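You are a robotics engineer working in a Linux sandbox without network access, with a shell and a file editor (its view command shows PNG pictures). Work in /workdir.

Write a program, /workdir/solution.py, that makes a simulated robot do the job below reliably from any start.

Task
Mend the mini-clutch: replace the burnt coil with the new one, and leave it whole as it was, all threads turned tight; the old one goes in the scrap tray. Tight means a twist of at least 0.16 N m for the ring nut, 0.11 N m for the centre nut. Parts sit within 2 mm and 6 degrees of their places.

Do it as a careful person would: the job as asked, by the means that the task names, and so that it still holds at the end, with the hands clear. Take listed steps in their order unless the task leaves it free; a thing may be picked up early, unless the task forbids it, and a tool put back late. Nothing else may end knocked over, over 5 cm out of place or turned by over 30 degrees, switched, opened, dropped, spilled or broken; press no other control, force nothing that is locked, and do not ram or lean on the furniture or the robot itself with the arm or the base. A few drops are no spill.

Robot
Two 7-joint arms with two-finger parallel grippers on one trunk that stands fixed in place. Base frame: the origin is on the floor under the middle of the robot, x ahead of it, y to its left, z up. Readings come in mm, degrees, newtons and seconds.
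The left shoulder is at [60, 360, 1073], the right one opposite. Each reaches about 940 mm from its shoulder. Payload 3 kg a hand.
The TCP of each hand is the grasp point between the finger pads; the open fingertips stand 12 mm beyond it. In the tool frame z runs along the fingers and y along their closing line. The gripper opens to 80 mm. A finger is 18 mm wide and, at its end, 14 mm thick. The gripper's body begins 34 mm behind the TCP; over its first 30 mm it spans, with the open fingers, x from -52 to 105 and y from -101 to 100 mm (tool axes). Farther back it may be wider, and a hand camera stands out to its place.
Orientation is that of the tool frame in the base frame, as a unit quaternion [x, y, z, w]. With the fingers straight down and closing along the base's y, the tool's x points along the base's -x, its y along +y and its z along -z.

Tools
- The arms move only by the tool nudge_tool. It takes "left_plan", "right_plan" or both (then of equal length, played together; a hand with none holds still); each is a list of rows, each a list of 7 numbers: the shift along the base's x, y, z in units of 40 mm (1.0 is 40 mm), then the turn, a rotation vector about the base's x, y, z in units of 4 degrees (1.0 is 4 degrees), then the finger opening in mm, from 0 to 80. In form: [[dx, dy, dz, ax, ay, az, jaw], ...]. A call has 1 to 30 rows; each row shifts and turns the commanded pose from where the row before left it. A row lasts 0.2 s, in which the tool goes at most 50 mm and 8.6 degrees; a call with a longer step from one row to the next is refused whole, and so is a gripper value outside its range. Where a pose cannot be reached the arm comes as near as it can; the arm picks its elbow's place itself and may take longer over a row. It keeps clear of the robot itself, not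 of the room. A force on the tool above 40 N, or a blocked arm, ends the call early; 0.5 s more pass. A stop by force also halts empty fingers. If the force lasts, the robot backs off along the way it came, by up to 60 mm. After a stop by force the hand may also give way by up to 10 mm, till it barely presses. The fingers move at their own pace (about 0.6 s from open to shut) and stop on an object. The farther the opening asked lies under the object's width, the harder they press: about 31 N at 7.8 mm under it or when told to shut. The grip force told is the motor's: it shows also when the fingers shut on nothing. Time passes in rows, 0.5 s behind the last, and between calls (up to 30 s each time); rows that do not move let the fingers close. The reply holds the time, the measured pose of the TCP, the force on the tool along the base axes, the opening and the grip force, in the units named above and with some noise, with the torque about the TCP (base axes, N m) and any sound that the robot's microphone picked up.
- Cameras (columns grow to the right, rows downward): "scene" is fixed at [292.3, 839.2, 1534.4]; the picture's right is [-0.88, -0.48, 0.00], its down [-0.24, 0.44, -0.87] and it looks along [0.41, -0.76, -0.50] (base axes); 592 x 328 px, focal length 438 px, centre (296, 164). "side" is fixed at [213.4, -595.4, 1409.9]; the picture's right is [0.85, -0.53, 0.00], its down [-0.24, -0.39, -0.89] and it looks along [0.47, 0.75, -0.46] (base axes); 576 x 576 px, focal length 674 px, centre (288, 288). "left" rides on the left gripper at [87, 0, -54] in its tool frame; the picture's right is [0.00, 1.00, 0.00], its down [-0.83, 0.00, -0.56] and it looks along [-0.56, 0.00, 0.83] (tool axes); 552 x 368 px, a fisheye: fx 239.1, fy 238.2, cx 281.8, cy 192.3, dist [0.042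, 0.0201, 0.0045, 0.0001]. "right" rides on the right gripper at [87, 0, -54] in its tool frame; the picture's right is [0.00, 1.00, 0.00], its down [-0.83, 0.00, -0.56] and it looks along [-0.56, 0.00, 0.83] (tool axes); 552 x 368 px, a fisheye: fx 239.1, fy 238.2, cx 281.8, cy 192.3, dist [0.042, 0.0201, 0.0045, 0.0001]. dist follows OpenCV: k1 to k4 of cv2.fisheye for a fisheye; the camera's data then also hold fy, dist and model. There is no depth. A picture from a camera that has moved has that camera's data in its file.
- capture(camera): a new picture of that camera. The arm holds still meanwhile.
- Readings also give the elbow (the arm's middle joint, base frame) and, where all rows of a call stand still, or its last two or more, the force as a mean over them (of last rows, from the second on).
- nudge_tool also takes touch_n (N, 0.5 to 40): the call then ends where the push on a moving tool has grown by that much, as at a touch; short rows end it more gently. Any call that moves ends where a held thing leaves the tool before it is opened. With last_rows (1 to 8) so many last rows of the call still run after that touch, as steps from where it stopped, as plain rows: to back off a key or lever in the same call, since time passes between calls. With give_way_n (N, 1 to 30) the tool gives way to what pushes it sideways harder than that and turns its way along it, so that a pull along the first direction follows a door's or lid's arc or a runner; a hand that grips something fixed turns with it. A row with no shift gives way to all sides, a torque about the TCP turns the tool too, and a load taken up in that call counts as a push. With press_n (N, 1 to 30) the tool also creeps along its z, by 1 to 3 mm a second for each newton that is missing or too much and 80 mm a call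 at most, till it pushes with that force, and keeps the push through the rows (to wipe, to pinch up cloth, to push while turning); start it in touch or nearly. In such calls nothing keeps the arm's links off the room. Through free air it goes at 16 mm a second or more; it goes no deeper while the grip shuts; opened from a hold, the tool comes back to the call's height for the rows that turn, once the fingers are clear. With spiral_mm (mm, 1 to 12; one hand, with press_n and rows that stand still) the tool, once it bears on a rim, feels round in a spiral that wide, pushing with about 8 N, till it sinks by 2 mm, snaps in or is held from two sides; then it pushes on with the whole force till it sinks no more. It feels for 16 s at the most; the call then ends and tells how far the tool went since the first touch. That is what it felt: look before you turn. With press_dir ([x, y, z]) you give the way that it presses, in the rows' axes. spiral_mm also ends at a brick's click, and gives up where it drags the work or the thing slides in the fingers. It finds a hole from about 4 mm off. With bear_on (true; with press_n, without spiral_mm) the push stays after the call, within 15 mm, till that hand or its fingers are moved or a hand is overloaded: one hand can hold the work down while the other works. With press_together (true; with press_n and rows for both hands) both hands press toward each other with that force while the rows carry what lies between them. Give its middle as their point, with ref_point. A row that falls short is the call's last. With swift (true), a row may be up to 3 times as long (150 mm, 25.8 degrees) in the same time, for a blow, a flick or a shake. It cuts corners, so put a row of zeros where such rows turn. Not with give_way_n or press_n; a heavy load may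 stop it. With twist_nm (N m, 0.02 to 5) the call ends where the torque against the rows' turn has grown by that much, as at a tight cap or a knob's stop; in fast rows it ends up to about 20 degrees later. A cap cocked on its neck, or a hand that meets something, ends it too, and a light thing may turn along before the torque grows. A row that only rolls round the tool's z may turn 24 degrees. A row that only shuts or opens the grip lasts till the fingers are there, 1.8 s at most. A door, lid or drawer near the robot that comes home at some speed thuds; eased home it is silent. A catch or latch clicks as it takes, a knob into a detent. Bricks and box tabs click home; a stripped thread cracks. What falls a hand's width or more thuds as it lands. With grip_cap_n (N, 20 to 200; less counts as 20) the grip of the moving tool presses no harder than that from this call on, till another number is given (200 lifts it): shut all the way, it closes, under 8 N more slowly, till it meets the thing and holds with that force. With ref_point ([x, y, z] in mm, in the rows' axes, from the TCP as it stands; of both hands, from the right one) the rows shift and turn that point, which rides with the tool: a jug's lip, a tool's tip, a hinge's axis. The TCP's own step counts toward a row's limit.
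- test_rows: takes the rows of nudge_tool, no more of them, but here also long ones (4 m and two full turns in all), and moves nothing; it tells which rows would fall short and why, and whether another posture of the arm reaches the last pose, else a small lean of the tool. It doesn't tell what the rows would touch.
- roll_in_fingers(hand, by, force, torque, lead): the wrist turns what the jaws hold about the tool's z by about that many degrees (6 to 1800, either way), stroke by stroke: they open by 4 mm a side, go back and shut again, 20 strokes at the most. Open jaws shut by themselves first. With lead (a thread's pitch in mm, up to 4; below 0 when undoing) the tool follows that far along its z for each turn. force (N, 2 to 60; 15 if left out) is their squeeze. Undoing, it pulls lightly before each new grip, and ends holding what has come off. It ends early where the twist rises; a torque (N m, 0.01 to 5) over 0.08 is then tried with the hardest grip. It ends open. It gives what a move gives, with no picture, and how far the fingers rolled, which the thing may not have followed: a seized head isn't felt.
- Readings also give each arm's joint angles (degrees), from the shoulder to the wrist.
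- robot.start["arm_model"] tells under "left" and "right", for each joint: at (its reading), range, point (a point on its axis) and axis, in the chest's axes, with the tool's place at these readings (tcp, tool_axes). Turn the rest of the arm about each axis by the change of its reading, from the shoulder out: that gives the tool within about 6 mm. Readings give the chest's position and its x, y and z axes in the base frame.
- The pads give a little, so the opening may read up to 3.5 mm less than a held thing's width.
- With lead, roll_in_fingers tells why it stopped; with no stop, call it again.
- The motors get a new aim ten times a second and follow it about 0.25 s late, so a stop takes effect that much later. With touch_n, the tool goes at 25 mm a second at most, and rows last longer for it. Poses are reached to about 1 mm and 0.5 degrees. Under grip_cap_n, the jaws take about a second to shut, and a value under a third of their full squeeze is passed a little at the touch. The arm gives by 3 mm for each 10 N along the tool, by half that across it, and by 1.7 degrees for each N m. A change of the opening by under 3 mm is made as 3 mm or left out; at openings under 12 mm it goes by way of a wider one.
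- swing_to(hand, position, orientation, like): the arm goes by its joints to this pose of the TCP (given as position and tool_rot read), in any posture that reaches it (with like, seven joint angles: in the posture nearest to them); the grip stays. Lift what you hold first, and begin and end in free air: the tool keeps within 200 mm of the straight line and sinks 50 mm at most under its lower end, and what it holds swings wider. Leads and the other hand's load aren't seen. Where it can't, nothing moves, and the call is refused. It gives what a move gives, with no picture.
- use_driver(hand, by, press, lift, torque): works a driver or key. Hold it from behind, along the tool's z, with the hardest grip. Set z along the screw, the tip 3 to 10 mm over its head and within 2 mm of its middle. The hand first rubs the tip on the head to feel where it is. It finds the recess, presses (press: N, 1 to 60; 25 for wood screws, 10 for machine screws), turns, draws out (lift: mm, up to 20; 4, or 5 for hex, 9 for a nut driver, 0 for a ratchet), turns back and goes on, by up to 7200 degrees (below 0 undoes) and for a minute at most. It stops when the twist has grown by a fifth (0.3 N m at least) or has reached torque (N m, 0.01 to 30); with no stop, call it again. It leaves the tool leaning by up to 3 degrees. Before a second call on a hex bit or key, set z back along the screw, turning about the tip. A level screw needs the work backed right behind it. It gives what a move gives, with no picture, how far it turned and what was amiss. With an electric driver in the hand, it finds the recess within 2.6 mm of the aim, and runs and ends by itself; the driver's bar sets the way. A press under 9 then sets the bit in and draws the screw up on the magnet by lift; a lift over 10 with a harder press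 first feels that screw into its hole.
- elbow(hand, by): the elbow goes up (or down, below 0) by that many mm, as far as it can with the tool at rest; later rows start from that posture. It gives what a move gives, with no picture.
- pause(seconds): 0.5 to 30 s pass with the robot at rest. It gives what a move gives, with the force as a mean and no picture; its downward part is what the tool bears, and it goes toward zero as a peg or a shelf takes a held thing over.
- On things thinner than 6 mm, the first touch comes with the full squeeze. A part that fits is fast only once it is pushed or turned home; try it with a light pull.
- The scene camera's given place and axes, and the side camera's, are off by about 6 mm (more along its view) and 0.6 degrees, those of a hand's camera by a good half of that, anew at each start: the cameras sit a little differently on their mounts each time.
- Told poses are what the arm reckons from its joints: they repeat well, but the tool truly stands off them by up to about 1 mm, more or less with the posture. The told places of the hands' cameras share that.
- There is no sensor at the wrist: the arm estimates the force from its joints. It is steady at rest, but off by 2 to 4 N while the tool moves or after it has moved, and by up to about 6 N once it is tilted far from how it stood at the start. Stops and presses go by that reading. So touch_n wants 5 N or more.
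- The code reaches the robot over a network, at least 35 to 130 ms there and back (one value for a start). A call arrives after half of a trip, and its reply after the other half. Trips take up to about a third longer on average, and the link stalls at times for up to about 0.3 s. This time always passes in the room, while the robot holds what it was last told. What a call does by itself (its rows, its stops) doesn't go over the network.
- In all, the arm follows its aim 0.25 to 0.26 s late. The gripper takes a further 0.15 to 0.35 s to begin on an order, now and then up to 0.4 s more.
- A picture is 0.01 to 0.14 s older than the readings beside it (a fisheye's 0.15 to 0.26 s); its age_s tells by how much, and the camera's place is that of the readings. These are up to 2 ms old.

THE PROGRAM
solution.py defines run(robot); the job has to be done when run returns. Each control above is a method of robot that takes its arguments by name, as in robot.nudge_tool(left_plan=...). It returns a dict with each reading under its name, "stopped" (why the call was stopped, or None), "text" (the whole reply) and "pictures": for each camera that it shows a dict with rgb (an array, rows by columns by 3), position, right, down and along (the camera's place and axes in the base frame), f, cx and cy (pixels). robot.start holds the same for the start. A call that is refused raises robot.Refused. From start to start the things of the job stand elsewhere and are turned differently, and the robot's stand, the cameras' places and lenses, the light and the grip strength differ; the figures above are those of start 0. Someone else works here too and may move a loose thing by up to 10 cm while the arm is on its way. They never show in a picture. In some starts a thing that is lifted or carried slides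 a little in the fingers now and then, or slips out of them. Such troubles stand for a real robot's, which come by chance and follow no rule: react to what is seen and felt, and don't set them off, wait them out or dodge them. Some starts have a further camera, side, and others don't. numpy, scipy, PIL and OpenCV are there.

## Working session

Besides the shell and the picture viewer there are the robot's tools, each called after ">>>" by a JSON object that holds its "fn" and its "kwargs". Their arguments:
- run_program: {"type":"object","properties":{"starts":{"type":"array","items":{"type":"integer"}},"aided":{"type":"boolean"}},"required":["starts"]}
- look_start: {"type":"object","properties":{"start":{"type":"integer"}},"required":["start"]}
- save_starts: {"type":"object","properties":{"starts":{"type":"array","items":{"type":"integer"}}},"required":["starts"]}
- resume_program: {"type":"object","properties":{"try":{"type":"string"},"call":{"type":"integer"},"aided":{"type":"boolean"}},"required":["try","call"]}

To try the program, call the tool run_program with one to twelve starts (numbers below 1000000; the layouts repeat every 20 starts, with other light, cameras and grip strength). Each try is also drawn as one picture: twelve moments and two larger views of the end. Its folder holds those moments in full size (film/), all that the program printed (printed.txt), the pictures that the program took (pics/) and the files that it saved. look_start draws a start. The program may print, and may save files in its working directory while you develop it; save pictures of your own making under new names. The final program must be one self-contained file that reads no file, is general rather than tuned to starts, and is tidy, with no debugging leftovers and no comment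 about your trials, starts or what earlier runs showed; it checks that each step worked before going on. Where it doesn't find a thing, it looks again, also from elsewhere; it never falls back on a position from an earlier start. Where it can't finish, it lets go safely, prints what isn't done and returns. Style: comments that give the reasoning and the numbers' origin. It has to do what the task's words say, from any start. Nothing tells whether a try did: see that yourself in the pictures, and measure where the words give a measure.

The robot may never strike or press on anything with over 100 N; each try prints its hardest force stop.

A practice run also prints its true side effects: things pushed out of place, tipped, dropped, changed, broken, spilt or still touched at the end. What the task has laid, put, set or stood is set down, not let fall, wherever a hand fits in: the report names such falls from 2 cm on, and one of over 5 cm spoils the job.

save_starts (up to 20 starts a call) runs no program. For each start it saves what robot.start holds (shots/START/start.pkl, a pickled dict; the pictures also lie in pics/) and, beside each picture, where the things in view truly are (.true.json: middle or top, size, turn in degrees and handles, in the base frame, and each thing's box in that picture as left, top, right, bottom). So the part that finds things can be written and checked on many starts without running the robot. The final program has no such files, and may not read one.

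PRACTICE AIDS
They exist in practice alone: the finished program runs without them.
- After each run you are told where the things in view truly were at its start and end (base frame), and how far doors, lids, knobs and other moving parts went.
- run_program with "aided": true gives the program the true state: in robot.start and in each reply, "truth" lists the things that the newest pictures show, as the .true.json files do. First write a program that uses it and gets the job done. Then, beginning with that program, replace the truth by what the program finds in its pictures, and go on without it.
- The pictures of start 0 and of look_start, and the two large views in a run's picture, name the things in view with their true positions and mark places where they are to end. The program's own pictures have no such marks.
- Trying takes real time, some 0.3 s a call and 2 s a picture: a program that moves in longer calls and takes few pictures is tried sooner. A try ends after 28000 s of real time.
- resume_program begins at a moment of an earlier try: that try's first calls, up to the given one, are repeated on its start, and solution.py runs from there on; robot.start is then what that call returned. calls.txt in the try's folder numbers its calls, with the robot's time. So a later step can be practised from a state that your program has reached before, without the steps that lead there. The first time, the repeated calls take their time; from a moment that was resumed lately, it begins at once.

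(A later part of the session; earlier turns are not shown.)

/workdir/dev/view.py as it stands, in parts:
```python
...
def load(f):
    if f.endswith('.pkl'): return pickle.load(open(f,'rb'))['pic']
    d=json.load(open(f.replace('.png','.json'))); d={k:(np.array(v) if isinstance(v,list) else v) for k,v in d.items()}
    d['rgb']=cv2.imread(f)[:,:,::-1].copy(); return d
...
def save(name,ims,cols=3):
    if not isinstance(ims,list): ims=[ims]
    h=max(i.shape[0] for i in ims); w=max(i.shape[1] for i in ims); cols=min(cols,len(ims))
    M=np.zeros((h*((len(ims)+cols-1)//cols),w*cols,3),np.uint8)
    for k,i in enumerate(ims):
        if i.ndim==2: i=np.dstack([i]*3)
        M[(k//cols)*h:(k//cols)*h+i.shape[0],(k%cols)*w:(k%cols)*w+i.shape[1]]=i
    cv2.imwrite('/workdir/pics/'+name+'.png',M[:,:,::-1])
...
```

```bash
cd /workdir && ls && ls dev runs && cat dev/base.py && cat dev/view.py
```

```text
dev
pics
runs
shots
solution.py
start0
dev:
base.py
e1.py
e10.py
e11.py
e12.py
e13.py
e14.py
e15.py
e16.py
e17.py
e18.py
e2.py
e3.py
e4.py
e5.py
e6.py
e7.py
e8.py
e9.py
view.py

runs:
002_start2
003_start2
004_start2
005_start2
006_start2
007_start2
008_start2
009_start2
010_start2
011_start2
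012_start3
013_start2
014_start2
015_start2
016_start2
017_start2
018_start2
019_start2
020_start2
021_start2
022_start2
import numpy as np, cv2, pickle, time
from scipy.spatial.transform import Rotation as Rot
np.set_printoptions(suppress=True)
DOWN = Rot.from_quat([0,1,0,0])
def tool(yaw=0, pitch=0):
    """fingers down, turned by yaw about base z; pitch>0 lifts the camera's gaze"""
    return Rot.from_euler('z',yaw,degrees=True)*Rot.from_euler('y',-pitch,degrees=True)*DOWN
class Arm:
    def __init__(s, robot, hand):
        s.quiet=True; s.r=robot; s.h=hand; s.last=robot.start; s.jaw=min(80,max(0,robot.start[hand+'_grip_width']))
    @property
    def p(s): return np.array(s.last[s.h+'_position'],float)
    @property
    def R(s): return Rot.from_quat(s.last[s.h+'_tool_rot'])
    @property
    def f(s): return np.array(s.last[s.h+'_force'],float)
    @property
    def w(s): return s.last[s.h+'_grip_width']
    def log(s,tag=''):
        l=s.last;h=s.h
        e=(s.R*DOWN.inv()).as_euler('ZYX',degrees=True)
        print(f"[{l.get('time')}] {tag} {h} p={s.p} ypr={np.round(e,1)} F={l[h+'_force']} T={l[h+'_wrist_torque']} w={s.w} g={l[h+'_grasp_force']} stop={(l['stopped'] or '')[:75]}")
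        extra=[x for x in l['text'].split('\n') if not x.startswith(('stopped','left_','right_','time','chest','left joints allow','right joints allow'))]
        if extra: print('     ',extra)
    def rows(s, rows, tag='', **kw):
        s.last=s.r.nudge_tool(**{s.h+'_plan':[list(map(float,x)) for x in rows]},**kw)
        s.jaw=rows[-1][6]
        if tag!='go' or s.last['stopped'] or 'heard' in s.last['text'] or 'reach' in s.last['text']: s.log(tag)
        return s.last
    def go(s,p=None,R=None,jaw=None,step=35,astep=7,still=0,tag='go',**kw):
        p=s.p if p is None else np.array(p,float)
        R=s.R if R is None else R
        jaw=s.jaw if jaw is None else jaw
        d=p-s.p; a=np.degrees((R*s.R.inv()).as_rotvec())
        n=max(1,int(np.ceil(max(np.linalg.norm(d)/step,np.linalg.norm(a)/astep))))
        rows=[[*(d/n/40),*(a/n/4),jaw]]*n+[[0]*6+[jaw]]*still
        while rows:
            s.rows(rows[:30],tag,**kw); rows=rows[30:]
            if s.last['stopped']: break
        return s.last
    def grip(s,jaw,**kw): return s.rows([[0]*6+[jaw]],'grip',**kw)
    def call(s,name,**kw):
        s.last=getattr(s.r,name)(**kw); s.log(name); return s.last
    def snap(s,name,cam=None):
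        cam=cam or s.h
        r=s.r.capture(camera=cam)
        pic=r['pictures'][cam]
        d=dict(pic=pic,truth=r.get('truth'),**{k:v for k,v in r.items() if k not in('pictures','truth')})
        if r.get('truth') and name.startswith('t'): print('   truth:',[(t['name'],t.get('centre'),t.get('yaw'),t.get('tilt')) for t in r['truth'] if t['name'] in WATCH])
        pickle.dump(d,open(name+'.pkl','wb'))
        return pic
CAM=np.array([87,0,-54.])
def cam_at(arm,c,R,**kw):
    return arm.go(np.array(c)-R.apply(CAM),R,**kw)

def views(L,C,name,z,jaw=80):
    """two looks at the top of the stack"""
    L.go([C[0],C[1],z+45],tool(0,0),jaw=jaw,still=1); L.snap('t'+name+'_a')
    L.go([C[0]+10,C[1],z+40],tool(0,0),jaw=jaw,still=1)
    L.go([C[0]-45,C[1],z+25],tool(0,25),jaw=jaw,still=1); L.snap(name+'_b')
    L.go([C[0],C[1],z+45],tool(0,0),jaw=jaw,still=1)

KNOWN=['scrap','scrap tray','leaflet','new coil','six-rib pulley','clutch plate','dust cap','burnt coil','centre nut','gap shim','ring nut']
WATCH=[]
def park(L,xy,z,open_to,R=None):
    R=R or tool()
    L.go([*L.p[:2],1100]); L.go([*xy,1100],R); L.go([*xy,z+12],R,still=1)
    L.go([*xy,z-6],R,step=3,touch_n=5,tag='setdown')
    L.grip(open_to); L.go(L.p+[0,0,40],still=1)
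def lean(az,pitch,spin):
    return Rot.from_euler('z',az,degrees=True)*Rot.from_euler('y',-pitch,degrees=True)*Rot.from_euler('z',spin,degrees=True)*DOWN
def fine(L,p,R,tol=0.25,n=4):
    for i in range(n):
        L.go(p,R,still=1)
        e=np.linalg.norm(L.p-p)
        if e<tol: break
    print('   fine',i,np.round(L.p-p,2))
def pick(L,xy,z,open_to,cap=60,R=None):
    R=R or tool()
    L.go([*L.p[:2],max(L.p[2],1090)]); L.go([*xy,1090],R); L.go([*xy,z+40],R,jaw=open_to,still=2); fine(L,np.array([*xy,z+15]),R,n=2)
    L.go([*xy,z],R,step=4,touch_n=6,tag='down',still=1); L.grip(0,grip_cap_n=cap); L.go(L.p+[0,0,30],still=1,tag='lift')
import sys,json,cv2,numpy as np,pickle
def load(f):
    if f.endswith('.pkl'): return pickle.load(open(f,'rb'))['pic']
    d=json.load(open(f.replace('.png','.json'))); d={k:(np.array(v) if isinstance(v,list) else v) for k,v in d.items()}
    d['rgb']=cv2.imread(f)[:,:,::-1].copy(); return d
def project(c,P):
    d=np.asarray(P,float)-c['position']
    x,y,z=d@c['right'],d@c['down'],d@c['along']
    if 'dist' in c:
        r=np.hypot(x,y)+1e-9; t=np.arctan2(r,z); k=c['dist']
        td=t*(1+k[0]*t**2+k[1]*t**4+k[2]*t**6+k[3]*t**8)
        return np.stack([c['cx']+c['f']*td*x/r,c['cy']+c['fy']*td*y/r],-1)
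    return np.stack([c['cx']+c['f']*x/z,c['cy']+c['f']*y/z],-1)
def ray(c,uv):
    uv=np.asarray(uv,float)
    x=(uv[...,0]-c['cx'])/c['f']; y=(uv[...,1]-c['cy'])/c.get('fy',c['f'])
    if 'dist' in c:
        td=np.hypot(x,y)+1e-9; t=td.copy(); k=c['dist']
        for _ in range(12): t=td/(1+k[0]*t**2+k[1]*t**4+k[2]*t**6+k[3]*t**8)
        x,y,z=np.sin(t)*x/td,np.sin(t)*y/td,np.cos(t)
    else: z=np.ones_like(x)
    d=x[...,None]*c['right']+y[...,None]*c['down']+z[...,None]*c['along']
    return d/np.linalg.norm(d,axis=-1,keepdims=True)
def plane(c,o,u,v,w,h,res):
    a=(np.arange(int(w/res))+.5)*res-w/2; b=(np.arange(int(h/res))+.5)*res-h/2
    P=np.array(o)+a[None,:,None]*np.array(u)+b[:,None,None]*np.array(v)
    m=project(c,P).astype(np.float32)
    return cv2.remap(c['rgb'],m[...,0],m[...,1],cv2.INTER_CUBIC)
def look(c,target,size=120,n=700):
    """perspective crop looking at target, upright"""
    t=np.array(target,float); d=t-c['position']; d/=np.linalg.norm(d)
    u=np.cross(d,[0,0,1.]); 
    if np.linalg.norm(u)<.1: u=np.array([0,-1.,0])
    u/=np.linalg.norm(u); v=np.cross(d,u)
    return plane(c,t,u,v,size,size,size/n)
def save(name,ims,cols=3):
    if not isinstance(ims,list): ims=[ims]
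    h=max(i.shape[0] for i in ims); w=max(i.shape[1] for i in ims); cols=min(cols,len(ims))
    M=np.zeros((h*((len(ims)+cols-1)//cols),w*cols,3),np.uint8)
    for k,i in enumerate(ims):
        if i.ndim==2: i=np.dstack([i]*3)
        M[(k//cols)*h:(k//cols)*h+i.shape[0],(k%cols)*w:(k%cols)*w+i.shape[1]]=i
    cv2.imwrite('/workdir/pics/'+name+'.png',M[:,:,::-1])
def look_ov(c,target,size,n,circles=(),pts=()):
    t=np.array(target,float); d=t-c['position']; D=np.linalg.norm(d); d/=D
    u=np.cross(d,[0,0,1.]); u/=np.linalg.norm(u); v=np.cross(d,u)
    im=plane(c,t,u,v,size,size,size/n).copy()
    def pr(P):
        q=np.asarray(P,float)-c['position']; k=D/(q@d)
        return np.stack([(q@u)*k,(q@v)*k],-1)*n/size+n/2-.5
    a=np.linspace(0,2*np.pi,48,endpoint=False)
    for (x,y,z,r) in circles:
        for p in pr(np.stack([x+r*np.cos(a),y+r*np.sin(a),z+0*a],-1)): cv2.circle(im,(int(round(p[0])),int(round(p[1]))),1,(0,255,0),-1)
    for P in pts:
        p=pr(P); cv2.drawMarker(im,(int(round(p[0])),int(round(p[1]))),(255,0,255),0,8)
    return im
```

```bash
cd /workdir && cat shots/2/pics/*left*.true.json | head -150; ls shots/2 shots/2/pics; cat shots/2/pics/000_left.json
```

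```text
{"time_s": 0.0, "things": [{"name": "new coil", "centre": [783.0, -143.0, 852.0], "size": [73.0, 103.0, 24.0], "yaw": -87.0, "tilt": 0, "foot_top_z": [840.0, 864.0], "box": [121, 140, 155, 186]}, {"name": "six-rib pulley", "centre": [720.0, 90.0, 992.0], "size": [96.0, 96.0, 33.0], "yaw": -90.0, "tilt": 0, "foot_top_z": [975.0, 1008.0], "box": [180, 131, 248, 197]}, {"name": "clutch plate", "centre": [720.0, 90.0, 1013.0], "size": [88.0, 88.0, 26.0], "yaw": -90.0, "tilt": 0, "foot_top_z": [1000.0, 1026.0], "box": [181, 141, 243, 197]}, {"name": "dust cap", "centre": [720.0, 90.0, 1036.0], "size": [25.0, 25.0, 18.0], "yaw": -90.0, "tilt": 0, "foot_top_z": [1027.0, 1045.0], "box": [194, 171, 216, 195]}, {"name": "burnt coil", "centre": [705.0, 90.0, 982.0], "size": [73.0, 103.0, 24.0], "yaw": -90.0, "tilt": 0, "foot_top_z": [970.0, 994.0], "box": [202, 119, 217, 133]}, {"name": "scrap", "top": [615.0, -140.0, 844.0], "size": [164.0, 129.0], "yaw": -90.0}, {"name": "scrap tray", "centre": [615.0, -140.0, 855.0], "size": [170.0, 135.0, 30.0], "yaw": -90.0, "tilt": 0, "foot_top_z": [840.0, 870.0], "box": [64, 47, 168, 133]}, {"name": "leaflet", "centre": [961.0, 188.0, 973.0], "size": [420.0, 193.0, 265.0], "yaw": -90.0, "tilt": 0, "foot_top_z": [840.0, 1105.0], "box": [166, 191, 395, 328]}]}shots/2:
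pics
start.pkl

shots/2/pics:
000_left.json
000_left.png
000_left.true.json
000_right.json
000_right.png
000_right.true.json
000_scene.json
000_scene.png
000_scene.true.json
000_side.json
000_side.png
000_side.true.json
{"position": [558.1, 187.7, 1288.3], "right": [-0.0015, 1.0, -0.0004], "down": [0.8268, 0.0015, 0.5625], "along": [0.5625, 0.0004, -0.8268], "f": 239.1, "cx": 281.8, "cy": 192.3, "fy": 238.2, "dist": [0.042, 0.0201, 0.0045, 0.0001], "model": "fisheye", "age_s": 0.246}
```

View /workdir/start0/pics/000_left.png

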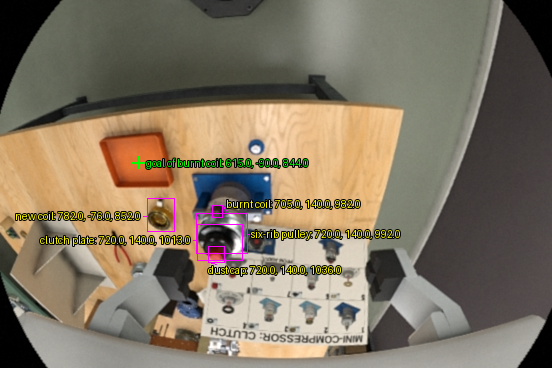

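View /workdir/start0/pics/000_side.png

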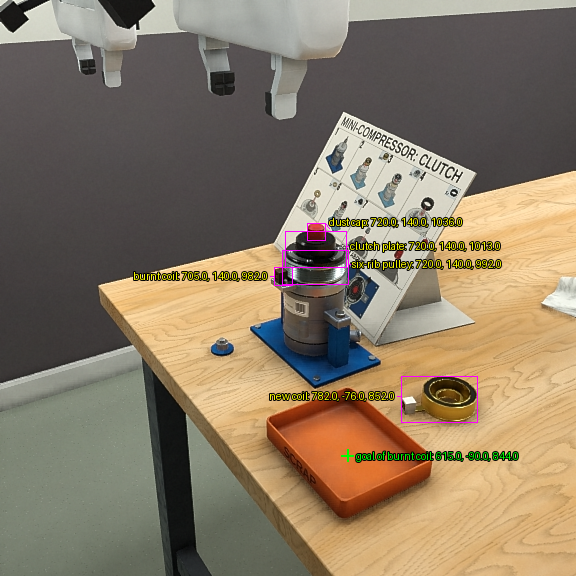

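```bash
cd /workdir && for i in 3 4 5 6 7 8 9 10 11 12 13 14 15 16 17 18; do echo "#### e$i"; cat dev/e$i.py; done | head -420
```

```text
#### e3
def run(robot):
    L=Arm(robot,'left'); C=np.array([720,90.]); L.jaw=0
    WATCH[:]=['dust cap','centre nut']
    park(L,[560,C[1]+190],840+14.5,45); L.snap('tcappark')
    L.go([*L.p[:2],1100]); L.go([*C,1100])
    views(L,C,'nut',1036)
    L.go([*C,1055],jaw=35,still=1)
    L.go([*C,1039.5],tool(),still=2,step=10,touch_n=8,tag='down')
    L.snap('tnutopen')
    L.grip(0,grip_cap_n=25); L.snap('tnutgrip')
    L.rows([[0,0,0,0,0,1,0]]*15,'undo',twist_nm=0.4); L.snap('tnutturn')
#### e4
def run(robot):
    L=Arm(robot,'left'); C=np.array([720,90.]); L.jaw=0
    WATCH[:]=['centre nut']
    for i in range(8):
        r=L.call('roll_in_fingers',hand='left',by=-720,force=20,lead=-1.25)
        L.snap(f'tnut{i}')
        if r['left_grip_width']<14: break
#### e5
def run(robot):
    L=Arm(robot,'left'); C=np.array([720,90.]); L.jaw=0
    WATCH[:]=['centre nut','clutch plate']
    L.go(L.p+[0,0,25],step=5); L.snap('tnutheld')
    park(L,[640,C[1]+180],840+17,35); L.snap('tnutpark')
    L.go([*L.p[:2],1100]); L.go([*C,1100])
    views(L,C,'plate',1036)
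    L.go([*C,1050],jaw=70,still=1)
    L.go([*C,1024],tool(),still=2,step=10,touch_n=8,tag='down')
    L.grip(0,grip_cap_n=40); L.snap('tplategrip')
    for i in range(5):
        L.rows([[0,0,2/40,0,0,0,0]]+[[0]*7]*3,'pull')
        if abs(L.f[2])>25: return
    L.go(L.p+[0,0,50],step=5,touch_n=15,tag='lift'); L.snap('tplateup')
    park(L,[640,C[1]+290],840+24,75); L.snap('tplatepark')
    L.go([*L.p[:2],1100]); L.go([*C,1100])
    views(L,C,'shim',1025)
    L.go([*C,1050],tool(),still=1); L.snap('shim_c')
    L.go([*C,1050],tool(60),still=1); L.snap('shim_d')
    L.go([*C,1050],tool(-90),still=1); L.snap('shim_e')
    L.go([*C,1050],tool(0),still=1)
#### e6
def run(robot):
    L=Arm(robot,'left'); C=np.array([720,90.]); L.jaw=80
    P=np.array([592,155.])
    L.go([*C,1100]);L.go([*P,1100]);
    L.go([*P,900],tool(),still=1); L.snap('peg_a')
    L.go([P[0]-30,P[1],880],tool(0,25),still=1); L.snap('peg_b')
    L.go([P[0]-10,P[1],900],tool(0,0),still=1)
    L.go([P[0]+10,P[1],930],tool(0,0),still=1); L.snap('peg_c')
    L.go([*P,890],tool(-40,0),still=1); L.snap('peg_d')
    L.go([*P,890],tool(0,0),jaw=0,still=4)
    L.go([*P,860],step=3,touch_n=5,tag='pegtop')
    L.go([*P,900]); L.go([P[0],P[1]+60,900]); L.go([P[0],P[1]+60,860],still=1); L.go([P[0],P[1]+60,840],step=3,touch_n=5,tag='table')
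    L.rows([[0]*7]*3,'rest')
    L.go([*P,1100]); L.go([*C,1100]); L.go([*C,1065],still=1);  L.go([*C,1045],step=3,touch_n=5,tag='shaft')
    L.rows([[0]*7]*3,'rest')
    L.go([*C,1070],jaw=50,still=3)
#### e7
def run(robot):
    L=Arm(robot,'left'); C=np.array([720,90.]); L.jaw=50
    WATCH[:]=['gap shim','ring nut']
    P=np.array([592,155.5])
    L.go([*C,1045],tool(),still=1)
    L.go([*C,1030.5],tool(),still=2,step=5,touch_n=6,tag='down')
    L.grip(0,grip_cap_n=20); L.snap('tshimgrip')
    L.go(L.p+[0,0,30],step=3,touch_n=8,tag='lift'); L.snap('tshimup')
    L.go([*C,1100]); L.go([*P,1100]); L.go([*P,880],still=1); L.snap('tshimpeg0')
    L.go([*P,860],step=2,touch_n=5,tag='set'); L.snap('tshimpeg1')
    L.grip(50); L.go(L.p+[0,0,30],still=1); L.snap('tshimpeg2')
    L.go([*P,1100]); L.go([*C,1100]); views(L,C,'ring',1020)
    L.go([*C,1040],jaw=55,still=1)
    L.go([*C,1021.5],tool(),still=2,step=5,touch_n=6,tag='down')
    L.rows([[0,0,0,0,0,-5,55]]*10,'back')
    for i in range(8):
        L.grip(0,grip_cap_n=30)
        L.rows([[0,0,0,0,0,2,0]]*3,'undo0',twist_nm=0.8)
        L.rows([[0,0,1.25/360*18/40,0,0,4.5,0]]*14,'undo',twist_nm=0.8)
        L.rows([[0,0,2/40,0,0,0,0]]+[[0]*7]*2,'pull')
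        L.snap(f'tring{i}')
        if L.f[2]>-2: break
        L.rows([[0,0,-2/40,0,0,0,0]]); L.grip(52)
        L.rows([[0,0,0,0,0,-5.75,52]]*12,'back')
#### e8
def run(robot):
    L=Arm(robot,'left'); C=np.array([720,90.]); L.jaw=0
    WATCH[:]=['six-rib pulley','ring nut']
    L.go(L.p+[0,0,35],step=5); L.go(R=tool()); L.snap('tringheld')
    park(L,[730,C[1]+180],840+15.5,55); L.snap('tringpark')
    L.go([*L.p[:2],1100]); L.go([*C,1100])
    views(L,C,'pul',1015)
    L.go([*C,1035],jaw=66,still=1)
    L.go([*C,1013],tool(),still=2,step=5,touch_n=6,tag='down')
    L.grip(0,grip_cap_n=60); L.snap('tpulgrip')
    for i in range(5):
        L.rows([[0,0,2/40,0,0,0,0]]+[[0]*7]*3,'pull')
        if abs(L.f[2])>25: return
    L.go(L.p+[0,0,75],step=5,touch_n=15,tag='lift'); L.snap('tpulup')
    park(L,[760,C[1]+280],840+38,68); L.snap('tpulpark')
    WATCH[:]=['burnt coil']
    L.go([*L.p[:2],1100]); L.go([*C,1100],jaw=80)
    views(L,C,'coil',1015)
    L.go([*C,1020],tool(),still=1); L.snap('coil_c')
    L.go([*C,995],tool(),still=2,step=5,touch_n=6,tag='down')
    L.grip(0,grip_cap_n=40); L.snap('tcoilgrip')
    for i in range(5):
        L.rows([[0,0,2/40,0,0,0,0]]+[[0]*7]*3,'pull')
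        if abs(L.f[2])>25: return
    L.go(L.p+[0,0,75],step=5,touch_n=15,tag='lift'); L.snap('tcoilup')
    L.go([615,-140,1080]); L.go([615,-140,900],still=1); L.snap('tcoiltray0')
    L.go([615,-140,860],step=3,touch_n=5,tag='set'); L.grip(80); L.go(L.p+[0,0,60]); L.snap('tcoiltray1')
    L.go([*L.p[:2],1100]); L.go([*C,1100],jaw=80)
    views(L,C,'bare',1010)
#### e9
def run(robot):
    L=Arm(robot,'left'); C=np.array([720,90.]); L.jaw=80
    WATCH[:]=['burnt coil']
    L.go([*C,1090])
    L.rows([[0,0,0,0,0,-5,80]]*9,'flip')
    R=lean(-15,34,180)
    z=R.apply([0,0,1])
    G=np.array([*C,980])-12*z
    L.go(G+[0,0,90],R,still=1); L.snap('tlean0'); L.snap('leanS','side');L.snap('leanC','scene')
    print(L.last['left_joint angles'])
    fine(L,G+[0,0,35],R); L.snap('lean1')
    L.go(G,R,step=3,touch_n=6,tag='down',still=2); L.snap('lean2'); L.snap('leanS2','side')
    if L.last['stopped']: return
    L.grip(0,grip_cap_n=60); L.snap('tcoilgrip')
    for i in range(5):
        L.rows([[0,0,2/40,0,0,0,0]]+[[0]*7]*3,'pull')
        if abs(L.f[2])>20: return
    L.go(L.p+[0,0,70],step=5,touch_n=15,tag='lift'); L.snap('tcoilup')
    if L.last['stopped']: return
    R2=lean(-25,34,180)
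    L.go([615,-140,1070],R2); L.go([615,-140,890],still=1); L.snap('tcoiltray0')
    L.go([615,-140,855],step=3,touch_n=5,tag='set'); L.grip(80); L.go(L.p+[0,0,60]); L.snap('tcoiltray1')
    L.go([*L.p[:2],1080]); L.go(G+[0,0,90],R,still=1); L.snap('bare0'); L.go(G+[0,0,35],R,still=1); L.snap('bare1')
    L.go(G+[-50,0,35],R,still=1); L.snap('bare2');L.snap('bareS','side');L.go(G+[0,0,90],R,still=1)
#### e10
def run(robot):
    L=Arm(robot,'left'); R=Arm(robot,'right')
    L.go([500,100,1200],tool(),still=1)
    Rr=lean(90,56,0)
    R.go([500,-250,1280]); R.go(np.array([500,-150,1255])-Rr.apply(CAM)*np.array([1,1,1])+[0,-40,0],Rr,still=1); R.log(); R.snap('h0')
    L.go(R=tool(-90),still=1); R.snap('h1'); 
    L.go(R=tool(-90),jaw=0,still=4); R.snap('h2')
    L.go(R=tool(90),jaw=40,still=4,astep=20) if False else None
#### e11
def T(r,name):
    for t in r['truth']:
        if t['name']==name: return t
def run(robot):
    L=Arm(robot,'left'); C=np.array([720,90.]); L.jaw=0; Rt=Arm(robot,'right')
    WATCH[:]=['burnt coil','new coil']
    L.go([628,-140,890],still=1)
    L.go([628,-140,855],step=3,touch_n=5,tag='set'); L.grip(80); L.go(L.p+[0,0,60]); L.snap('tcoiltray1')
    R=lean(-15,34,180); z=R.apply([0,0,1]); G=np.array([*C,980])-12*z
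    L.go([*L.p[:2],1080]); L.go(G+[0,0,90],R,still=1); L.snap('bare0'); L.go(G+[0,0,35],R,still=1); L.snap('bare1')
    L.go(G+[-50,0,50],R,still=1); L.snap('bare2');L.go(G+[0,0,90],R,still=1)
    L.go([600,330,1100],R)
    # right arm
    Rt.last=L.last
    Rt.rows([[0,0,0,0,0,5,80]]*9,'flip')
    az=23; R2=lean(az,32,180); z2=R2.apply([0,0,1])
    a=np.radians(3); N=np.array([783,-143])+15*np.array([np.cos(a),np.sin(a)])
    G2=np.array([*N,850])-12*z2
    Rt.go(G2+[0,0,150],R2,still=1); Rt.snap('tnew0'); Rt.go(G2+[0,0,40],R2,still=1); Rt.snap('new1')
    fine(Rt,G2+[0,0,25],R2); Rt.go(G2,R2,step=4,touch_n=6,tag='down',still=1)
    if Rt.last['stopped']: return
    Rt.grip(0,grip_cap_n=60); Rt.go(Rt.p+[0,0,70],still=1,tag='lift'); Rt.snap('tnewheld')
    R3=lean(20,32,180); G3=np.array([580,C[1]-55,850])-12*R3.apply([0,0,1])
    Rt.go([700,-150,930]); Rt.go(G3+[0,0,70],R3); Rt.go(G3+[0,0,10],R3,still=1); Rt.go(G3-[0,0,6],step=3,touch_n=5,tag='set'); Rt.grip(80)
    Rt.go(Rt.p+[0,0,60]); Rt.snap('tnewput'); Rt.go([520,-300,1200])
    L.last=Rt.last
    G4=np.array([580,C[1]-55,850])-12*z
    L.go(G4+[-20,0,230],R); L.go(G4+[-20,0,80],R); L.go(G4+[0,0,40],R,still=1); L.snap('tnew2'); fine(L,G4+[0,0,25],R)
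    L.go(G4,R,step=4,touch_n=6,tag='down',still=1)
    if L.last['stopped']: return
    L.grip(0); L.go(L.p+[0,0,30],still=1,tag='lift'); L.snap('tnewheld2')
    L.go(G4+[-20,0,80]); L.go(G4+[-20,0,220]); L.go(G+[0,0,85]); fine(L,G+[0,0,52],R); L.snap('tins0')
    L.go(G+[0,0,-4],R,step=3,touch_n=6,tag='insert'); L.snap('tins1')
#### e12
def pick(L,xy,z,open_to,cap=60,R=None):
    R=R or tool()
    L.go([*L.p[:2],max(L.p[2],1090)]); L.go([*xy,1090],R); L.go([*xy,z+40],R,jaw=open_to,still=2); fine(L,np.array([*xy,z+15]),R,n=2)
    L.go([*xy,z],R,step=4,touch_n=6,tag='down',still=1); L.grip(0,grip_cap_n=cap); L.go(L.p+[0,0,30],still=1,tag='lift')
def run(robot):
    L=Arm(robot,'left'); C=np.array([720,90.]); L.jaw=0
    WATCH[:]=['six-rib pulley']
    pick(L,[809,293.3],878.3,66); L.snap('tpulheld')
    L.go([*L.p[:2],1100]); L.go([*C,1100]); fine(L,np.array([*C,1070]),tool()); L.snap('tpul0')
    for i in range(4):
        L.go(np.array([*L.p[:2],1009]),step=3,touch_n=9,tag='insert'); L.snap(f'tpul{i+1}')
        if L.p[2]<1014.5: break
    else: return
    L.grip(66); L.go(L.p+[0,0,60]); L.snap('tpulin')
    WATCH[:]=['ring nut']
    pick(L,[730,271],853.5,55,30); L.snap('tringheld')
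    L.go([*L.p[:2],1100]); L.go([*C,1100]); L.go([*C,1065],tool(80)); fine(L,np.array([*C,1038]),tool(80)); L.snap('tring0')
    L.go(np.array([*L.p[:2],1022]),step=2,touch_n=5,tag='insert'); L.snap(f'tring1')
#### e13
def run(robot):
    L=Arm(robot,'left'); C=np.array([720,90.]); L.jaw=0
    WATCH[:]=['ring nut']
    L.rows([[0,0,0,0,0,0,0]]*4,'press',press_n=5)
    for i in range(10):
        L.rows([[0,0,-1.5/360*16/40,0,0,-4,0]]*18,'on',twist_nm=0.35)
        st=L.last['stopped']
        L.rows([[0]*7]*2,'rest')
        L.snap(f'tring{i}')
        if st: break
        L.grip(52)
        L.rows([[0,0,0,0,0,6,52]]*12,'back')
        if i==2: L.go(L.p-[0,0,2.5])
        L.grip(0,grip_cap_n=60)
    for i in range(4):
        L.rows([[0,0,0,0,0,-0.5,0]]*1+[[0]*7]*2,'more')
    L.snap('tringend')
#### e14
def run(robot):
    L=Arm(robot,'left'); C=np.array([720,90.]); L.jaw=0
    WATCH[:]=['ring nut']
    z=1024.5
    for i in range(3):
        L.grip(52); L.go([*C,z]); 
        y=(L.R*DOWN.inv()).as_euler('ZYX',degrees=True)[0]; y=y-360 if y>110 else y
        L.rows([[0,0,0,0,0,(80-y)/12/4,52]]*12,'go'); L.go([*C,z],still=1)
        L.grip(0,grip_cap_n=30)
        out=[];done=False
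        for k in range(28):
            L.rows([[0,0,-1.5/360*10/40,0,0,-2.5,0]],'go')
            y=(L.R*DOWN.inv()).as_euler('ZYX',degrees=True)[0]
            t=L.last['left_wrist_torque'][2]
            out.append((round(float(y),1),t,L.w))
            if t>0.45 or L.last['stopped']: done=True; break
        print(out); L.snap(f'tring{i}')
        z-=1.17
        if done: break
    for i in range(8):
        L.rows([[0,0,0,0,0,-0.5,0]]*1+[[0]*7]*1,'more'); 
        if i%2: L.snap('tringend')
#### e15
def run(robot):
    L=Arm(robot,'left'); C=np.array([720,90.]); L.jaw=0
    WATCH[:]=['ring nut']
    L.grip(0,grip_cap_n=200); 
    out=[]
    for i in range(14):
        L.rows([[0,0,0,0,0,-0.75,0]]*1,'go'); out.append((L.last['left_wrist_torque'][2],L.w,L.last['left_grasp_force']))
    print(out); L.snap('tring')
    L.grip(52); L.go(L.p+[0,0,60]); 
    WATCH[:]=['gap shim']
    pick(L,[591.5,155.5],868,48,20); L.snap('tshim0')
    P=np.array([595,155.])
    fine(L,np.array([*P,880]),tool()); L.go([*P,858],step=2,touch_n=5,tag='set'); L.snap('tshim1')
    L.grip(48); L.go(L.p+[0,0,30],still=1); L.snap('tshim2')
    t=[t for t in robot.capture(camera='left')['truth'] if t['name']=='gap shim'][0]
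    if t['tilt']>3: return
    fine(L,np.array([*P,875]),tool()); L.go([*P,t['centre'][2]+9],step=3,still=1,tag='down'); L.grip(0); L.go(L.p+[0,0,30],still=1); L.snap('tshim3')
    L.go([*P,1100]); L.go([*C,1100]); L.go([*C,1060]); fine(L,np.array([*C,1042]),tool()); L.snap('tshim4')
    L.go([*C,1025],step=2,touch_n=5,tag='set'); L.snap('tshim5');L.grip(48); L.go(L.p+[0,0,40],still=1); L.snap('tshim6')
    WATCH[:]=['clutch plate']
    pick(L,[640.2,380.3],864,72); L.snap('tplate0')
    L.go([*L.p[:2],1100]); L.go([*C,1100]); fine(L,np.array([*C,1070]),tool()); L.snap('tplate1')
    for i in range(3):
        L.go(np.array([*L.p[:2],1020]),step=3,touch_n=8,tag='insert'); L.snap(f'tplate{i+2}')
        if L.p[2]<1025: break
    else: return
    L.grip(72); L.go(L.p+[0,0,50]); L.snap('tplatein')
#### e16
def yaw(L):
    y=(L.R*DOWN.inv()).as_euler('ZYX',degrees=True)[0]; return y-360 if y>110 else y
def run(robot):
    L=Arm(robot,'left'); C=np.array([720,90.]); L.jaw=72
    WATCH[:]=['centre nut']
    pick(L,[641,270],854.5,30,25,tool(0)); L.snap('tnut0')
    L.go([*L.p[:2],1100]); L.go([*C,1100],tool(80)); fine(L,np.array([*C,1060]),tool(80)); L.snap('tnut1')
    L.go([*C,1040],step=2,touch_n=5,tag='set'); L.snap('tnut2')
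    L.rows([[0,0,0,0,0,0,0]]*4,'press',press_n=4)
    for i in range(10):
        L.rows([[0,0,-1.25/360*15/40,0,0,-3.75,0]]*20,'on',twist_nm=0.3)
        st=L.last['stopped']
        L.snap(f'tnut{i+3}')
        if st or L.w>13.3: break
        z=L.p[2]
        L.grip(26)
        L.rows([[0,0,0,0,0,5,26]]*15,'go'); L.go([*C,z],tool(80),still=1)
        L.grip(0,grip_cap_n=25)
    out=[]
    for i in range(24):
        L.rows([[0,0,0,0,0,-0.75,0]]*1,'go'); out.append((round(float(yaw(L))),L.last['left_wrist_torque'][2],L.w))
    print(out); L.snap('tnutend')
#### e17
def yaw(L):
    y=(L.R*DOWN.inv()).as_euler('ZYX',degrees=True)[0]; return y-360 if y>95 else y
def run(robot):
    L=Arm(robot,'left'); C=np.array([720,90.]); L.jaw=0
    WATCH[:]=['centre nut']
    z=1045.2
    for i in range(7):
        L.grip(26); y0=yaw(L)
        n=int((75-y0)//60)
        L.rows([[0,0,0,0,0,5,26]]*(3*n),'go'); L.go([*C,z],tool(y0+60*n),still=1)
        L.grip(0,grip_cap_n=25)
        out=[];stall=False
        for k in range(14):
            L.rows([[0,0,-1.25/360*20/40,0,0,-5,0]],'go'); out.append((L.last['left_wrist_torque'][2],L.w))
            z-=1.25/18
            if L.w>12.9: stall=True; break
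        print(out); L.snap(f'tnut{i}')
        if stall: break
    out=[]
    for i in range(24):
        L.rows([[0,0,0,0,0,-0.75,0]]*1,'go'); out.append((round(float(yaw(L))),L.last['left_wrist_torque'][2],L.w))
        if i%8==7: L.snap('tnutend')
    print(out)
#### e18
def yaw(L):
    y=(L.R*DOWN.inv()).as_euler('ZYX',degrees=True)[0]; return y-360 if y>95 else y
def run(robot):
    L=Arm(robot,'left'); C=np.array([720,90.]); L.jaw=0
    WATCH[:]=['centre nut','clutch plate']
    for cap in (30,200):
        L.grip(26); L.go([*C,1041],tool(29),still=1); L.grip(0,grip_cap_n=cap)
        out=[]
        for i in range(30):
            L.rows([[0,0,0,0,0,-1,0]]*1,'go'); out.append((L.last['left_wrist_torque'][2],L.w))
            if i%15==14: L.snap('tnutend')
        print(out)
    L.grip(30); L.go(L.p+[0,0,50]); L.go(R=tool())
    WATCH[:]=['dust cap']
    pick(L,[561,280.2],855,42,30); L.snap('tcap0')
    L.go([*L.p[:2],1100]); L.go([*C,1100]); fine(L,np.array([*C,1060]),tool()); L.snap('tcap1')
    L.go([*C,1036],step=2,touch_n=5,tag='set'); L.snap('tcap2')
    for i in range(12):
        L.rows([[0,0,-1/40,0,0,0,0]]+[[0]*7]*2,'push')
        if L.f[2]>28: break
    L.snap('tcap3')
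```

```bash
cd /workdir && ls pics; for r in runs/*; do echo $r: $(ls $r | grep pkl | tr '\n' ' '); done
```

```text
a.png
m_left_0.png
m_left_12.png
m_right_0.png
m_right_12.png
m_scene_0.png
m_scene_12.png
m_side_0.png
m_side_18.png
m_side_9.png
runs/002_start2:
runs/003_start2: leaf0.pkl leafa0.pkl leafa1.pkl leafa2.pkl leafa3.pkl peg.pkl top.pkl top2.pkl top3.pkl
runs/004_start2: cap_b.pkl tcap_a.pkl tcapgrip.pkl tcappull.pkl
runs/005_start2: nut_b.pkl tcappark.pkl tnut_a.pkl tnutgrip.pkl tnutopen.pkl tnutturn.pkl
runs/006_start2: tnut0.pkl tnut1.pkl tnut2.pkl
runs/007_start2: plate_b.pkl shim_b.pkl shim_c.pkl shim_d.pkl shim_e.pkl tnutheld.pkl tnutpark.pkl tplate_a.pkl tplategrip.pkl tplatepark.pkl tplateup.pkl tshim_a.pkl
runs/008_start2: peg_a.pkl peg_b.pkl peg_c.pkl peg_d.pkl
runs/009_start2: ring_b.pkl tring0.pkl tring1.pkl tring2.pkl tring3.pkl tring4.pkl tring5.pkl tring6.pkl tring7.pkl tring_a.pkl tshimgrip.pkl tshimpeg0.pkl tshimpeg1.pkl tshimpeg2.pkl tshimup.pkl
runs/010_start2: bare_b.pkl coil_b.pkl coil_c.pkl pul_b.pkl tbare_a.pkl tcoil_a.pkl tcoilgrip.pkl tcoiltray0.pkl tcoiltray1.pkl tcoilup.pkl tpul_a.pkl tpulgrip.pkl tpulpark.pkl tpulup.pkl tringheld.pkl tringpark.pkl
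runs/011_start2: lean1.pkl lean2.pkl leanC.pkl leanS.pkl leanS2.pkl tcoilgrip.pkl tcoilup.pkl tlean0.pkl
runs/012_start3: h0.pkl h1.pkl h2.pkl
runs/013_start2: bare0.pkl bare1.pkl bare2.pkl new1.pkl tcoiltray1.pkl tins0.pkl tins1.pkl tnew0.pkl tnew2.pkl tnewheld.pkl tnewheld2.pkl tnewput.pkl
runs/014_start2: tcoilin.pkl tins0.pkl tins1.pkl tins2.pkl tpul0.pkl tpul1.pkl tpul2.pkl tpul3.pkl tpul4.pkl tpulheld.pkl
runs/015_start2: tpul0.pkl tpul1.pkl tpulheld.pkl tpulin.pkl tring0.pkl tring1.pkl tringheld.pkl
runs/016_start2: tring0.pkl tring1.pkl tring2.pkl tring3.pkl tring4.pkl tring5.pkl tringend.pkl
runs/017_start2: tring0.pkl tring1.pkl tring2.pkl tringend.pkl
runs/018_start2: tplate0.pkl tplate1.pkl tplate2.pkl tplatein.pkl tring.pkl tshim0.pkl tshim1.pkl tshim2.pkl tshim3.pkl tshim4.pkl tshim5.pkl tshim6.pkl
runs/019_start2: tnut0.pkl tnut1.pkl tnut2.pkl tnut3.pkl tnut4.pkl tnutend.pkl
runs/020_start2: tnut0.pkl tnut1.pkl tnutend.pkl
runs/021_start2: tnut0.pkl tnut1.pkl tnut2.pkl tnut3.pkl tnut4.pkl tnutend.pkl
runs/022_start2: tcap0.pkl tcap1.pkl tcap2.pkl tcap3.pkl tnutend.pkl
```

```bash
cd /workdir && cat > /tmp/m.py <<'E'
import sys; sys.path.insert(0,'/workdir/dev')
from view import *
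fs=sys.argv[2:]
ims=[]
for f in fs:
    c=load('/workdir/runs/'+f+'.pkl'); im=c['rgb'].copy()
    cv2.putText(im,f,(5,15),0,0.5,(255,255,0),1); ims.append(im)
save(sys.argv[1],ims,3)
E
python3 /tmp/m.py a 003_start2/top 003_start2/top2 003_start2/top3 004_start2/tcap_a 004_start2/tcapgrip 005_start2/tnut_a 005_start2/tnutgrip 007_start2/tplate_a 007_start2/tshim_a
python3 /tmp/m.py b 007_start2/tplategrip 007_start2/tplatepark 009_start2/tshimup 009_start2/tshimpeg0 009_start2/tring_a 010_start2/tringheld 010_start2/tpul_a 010_start2/tpulup 010_start2/tpulpark
```

```text
(no output)
```

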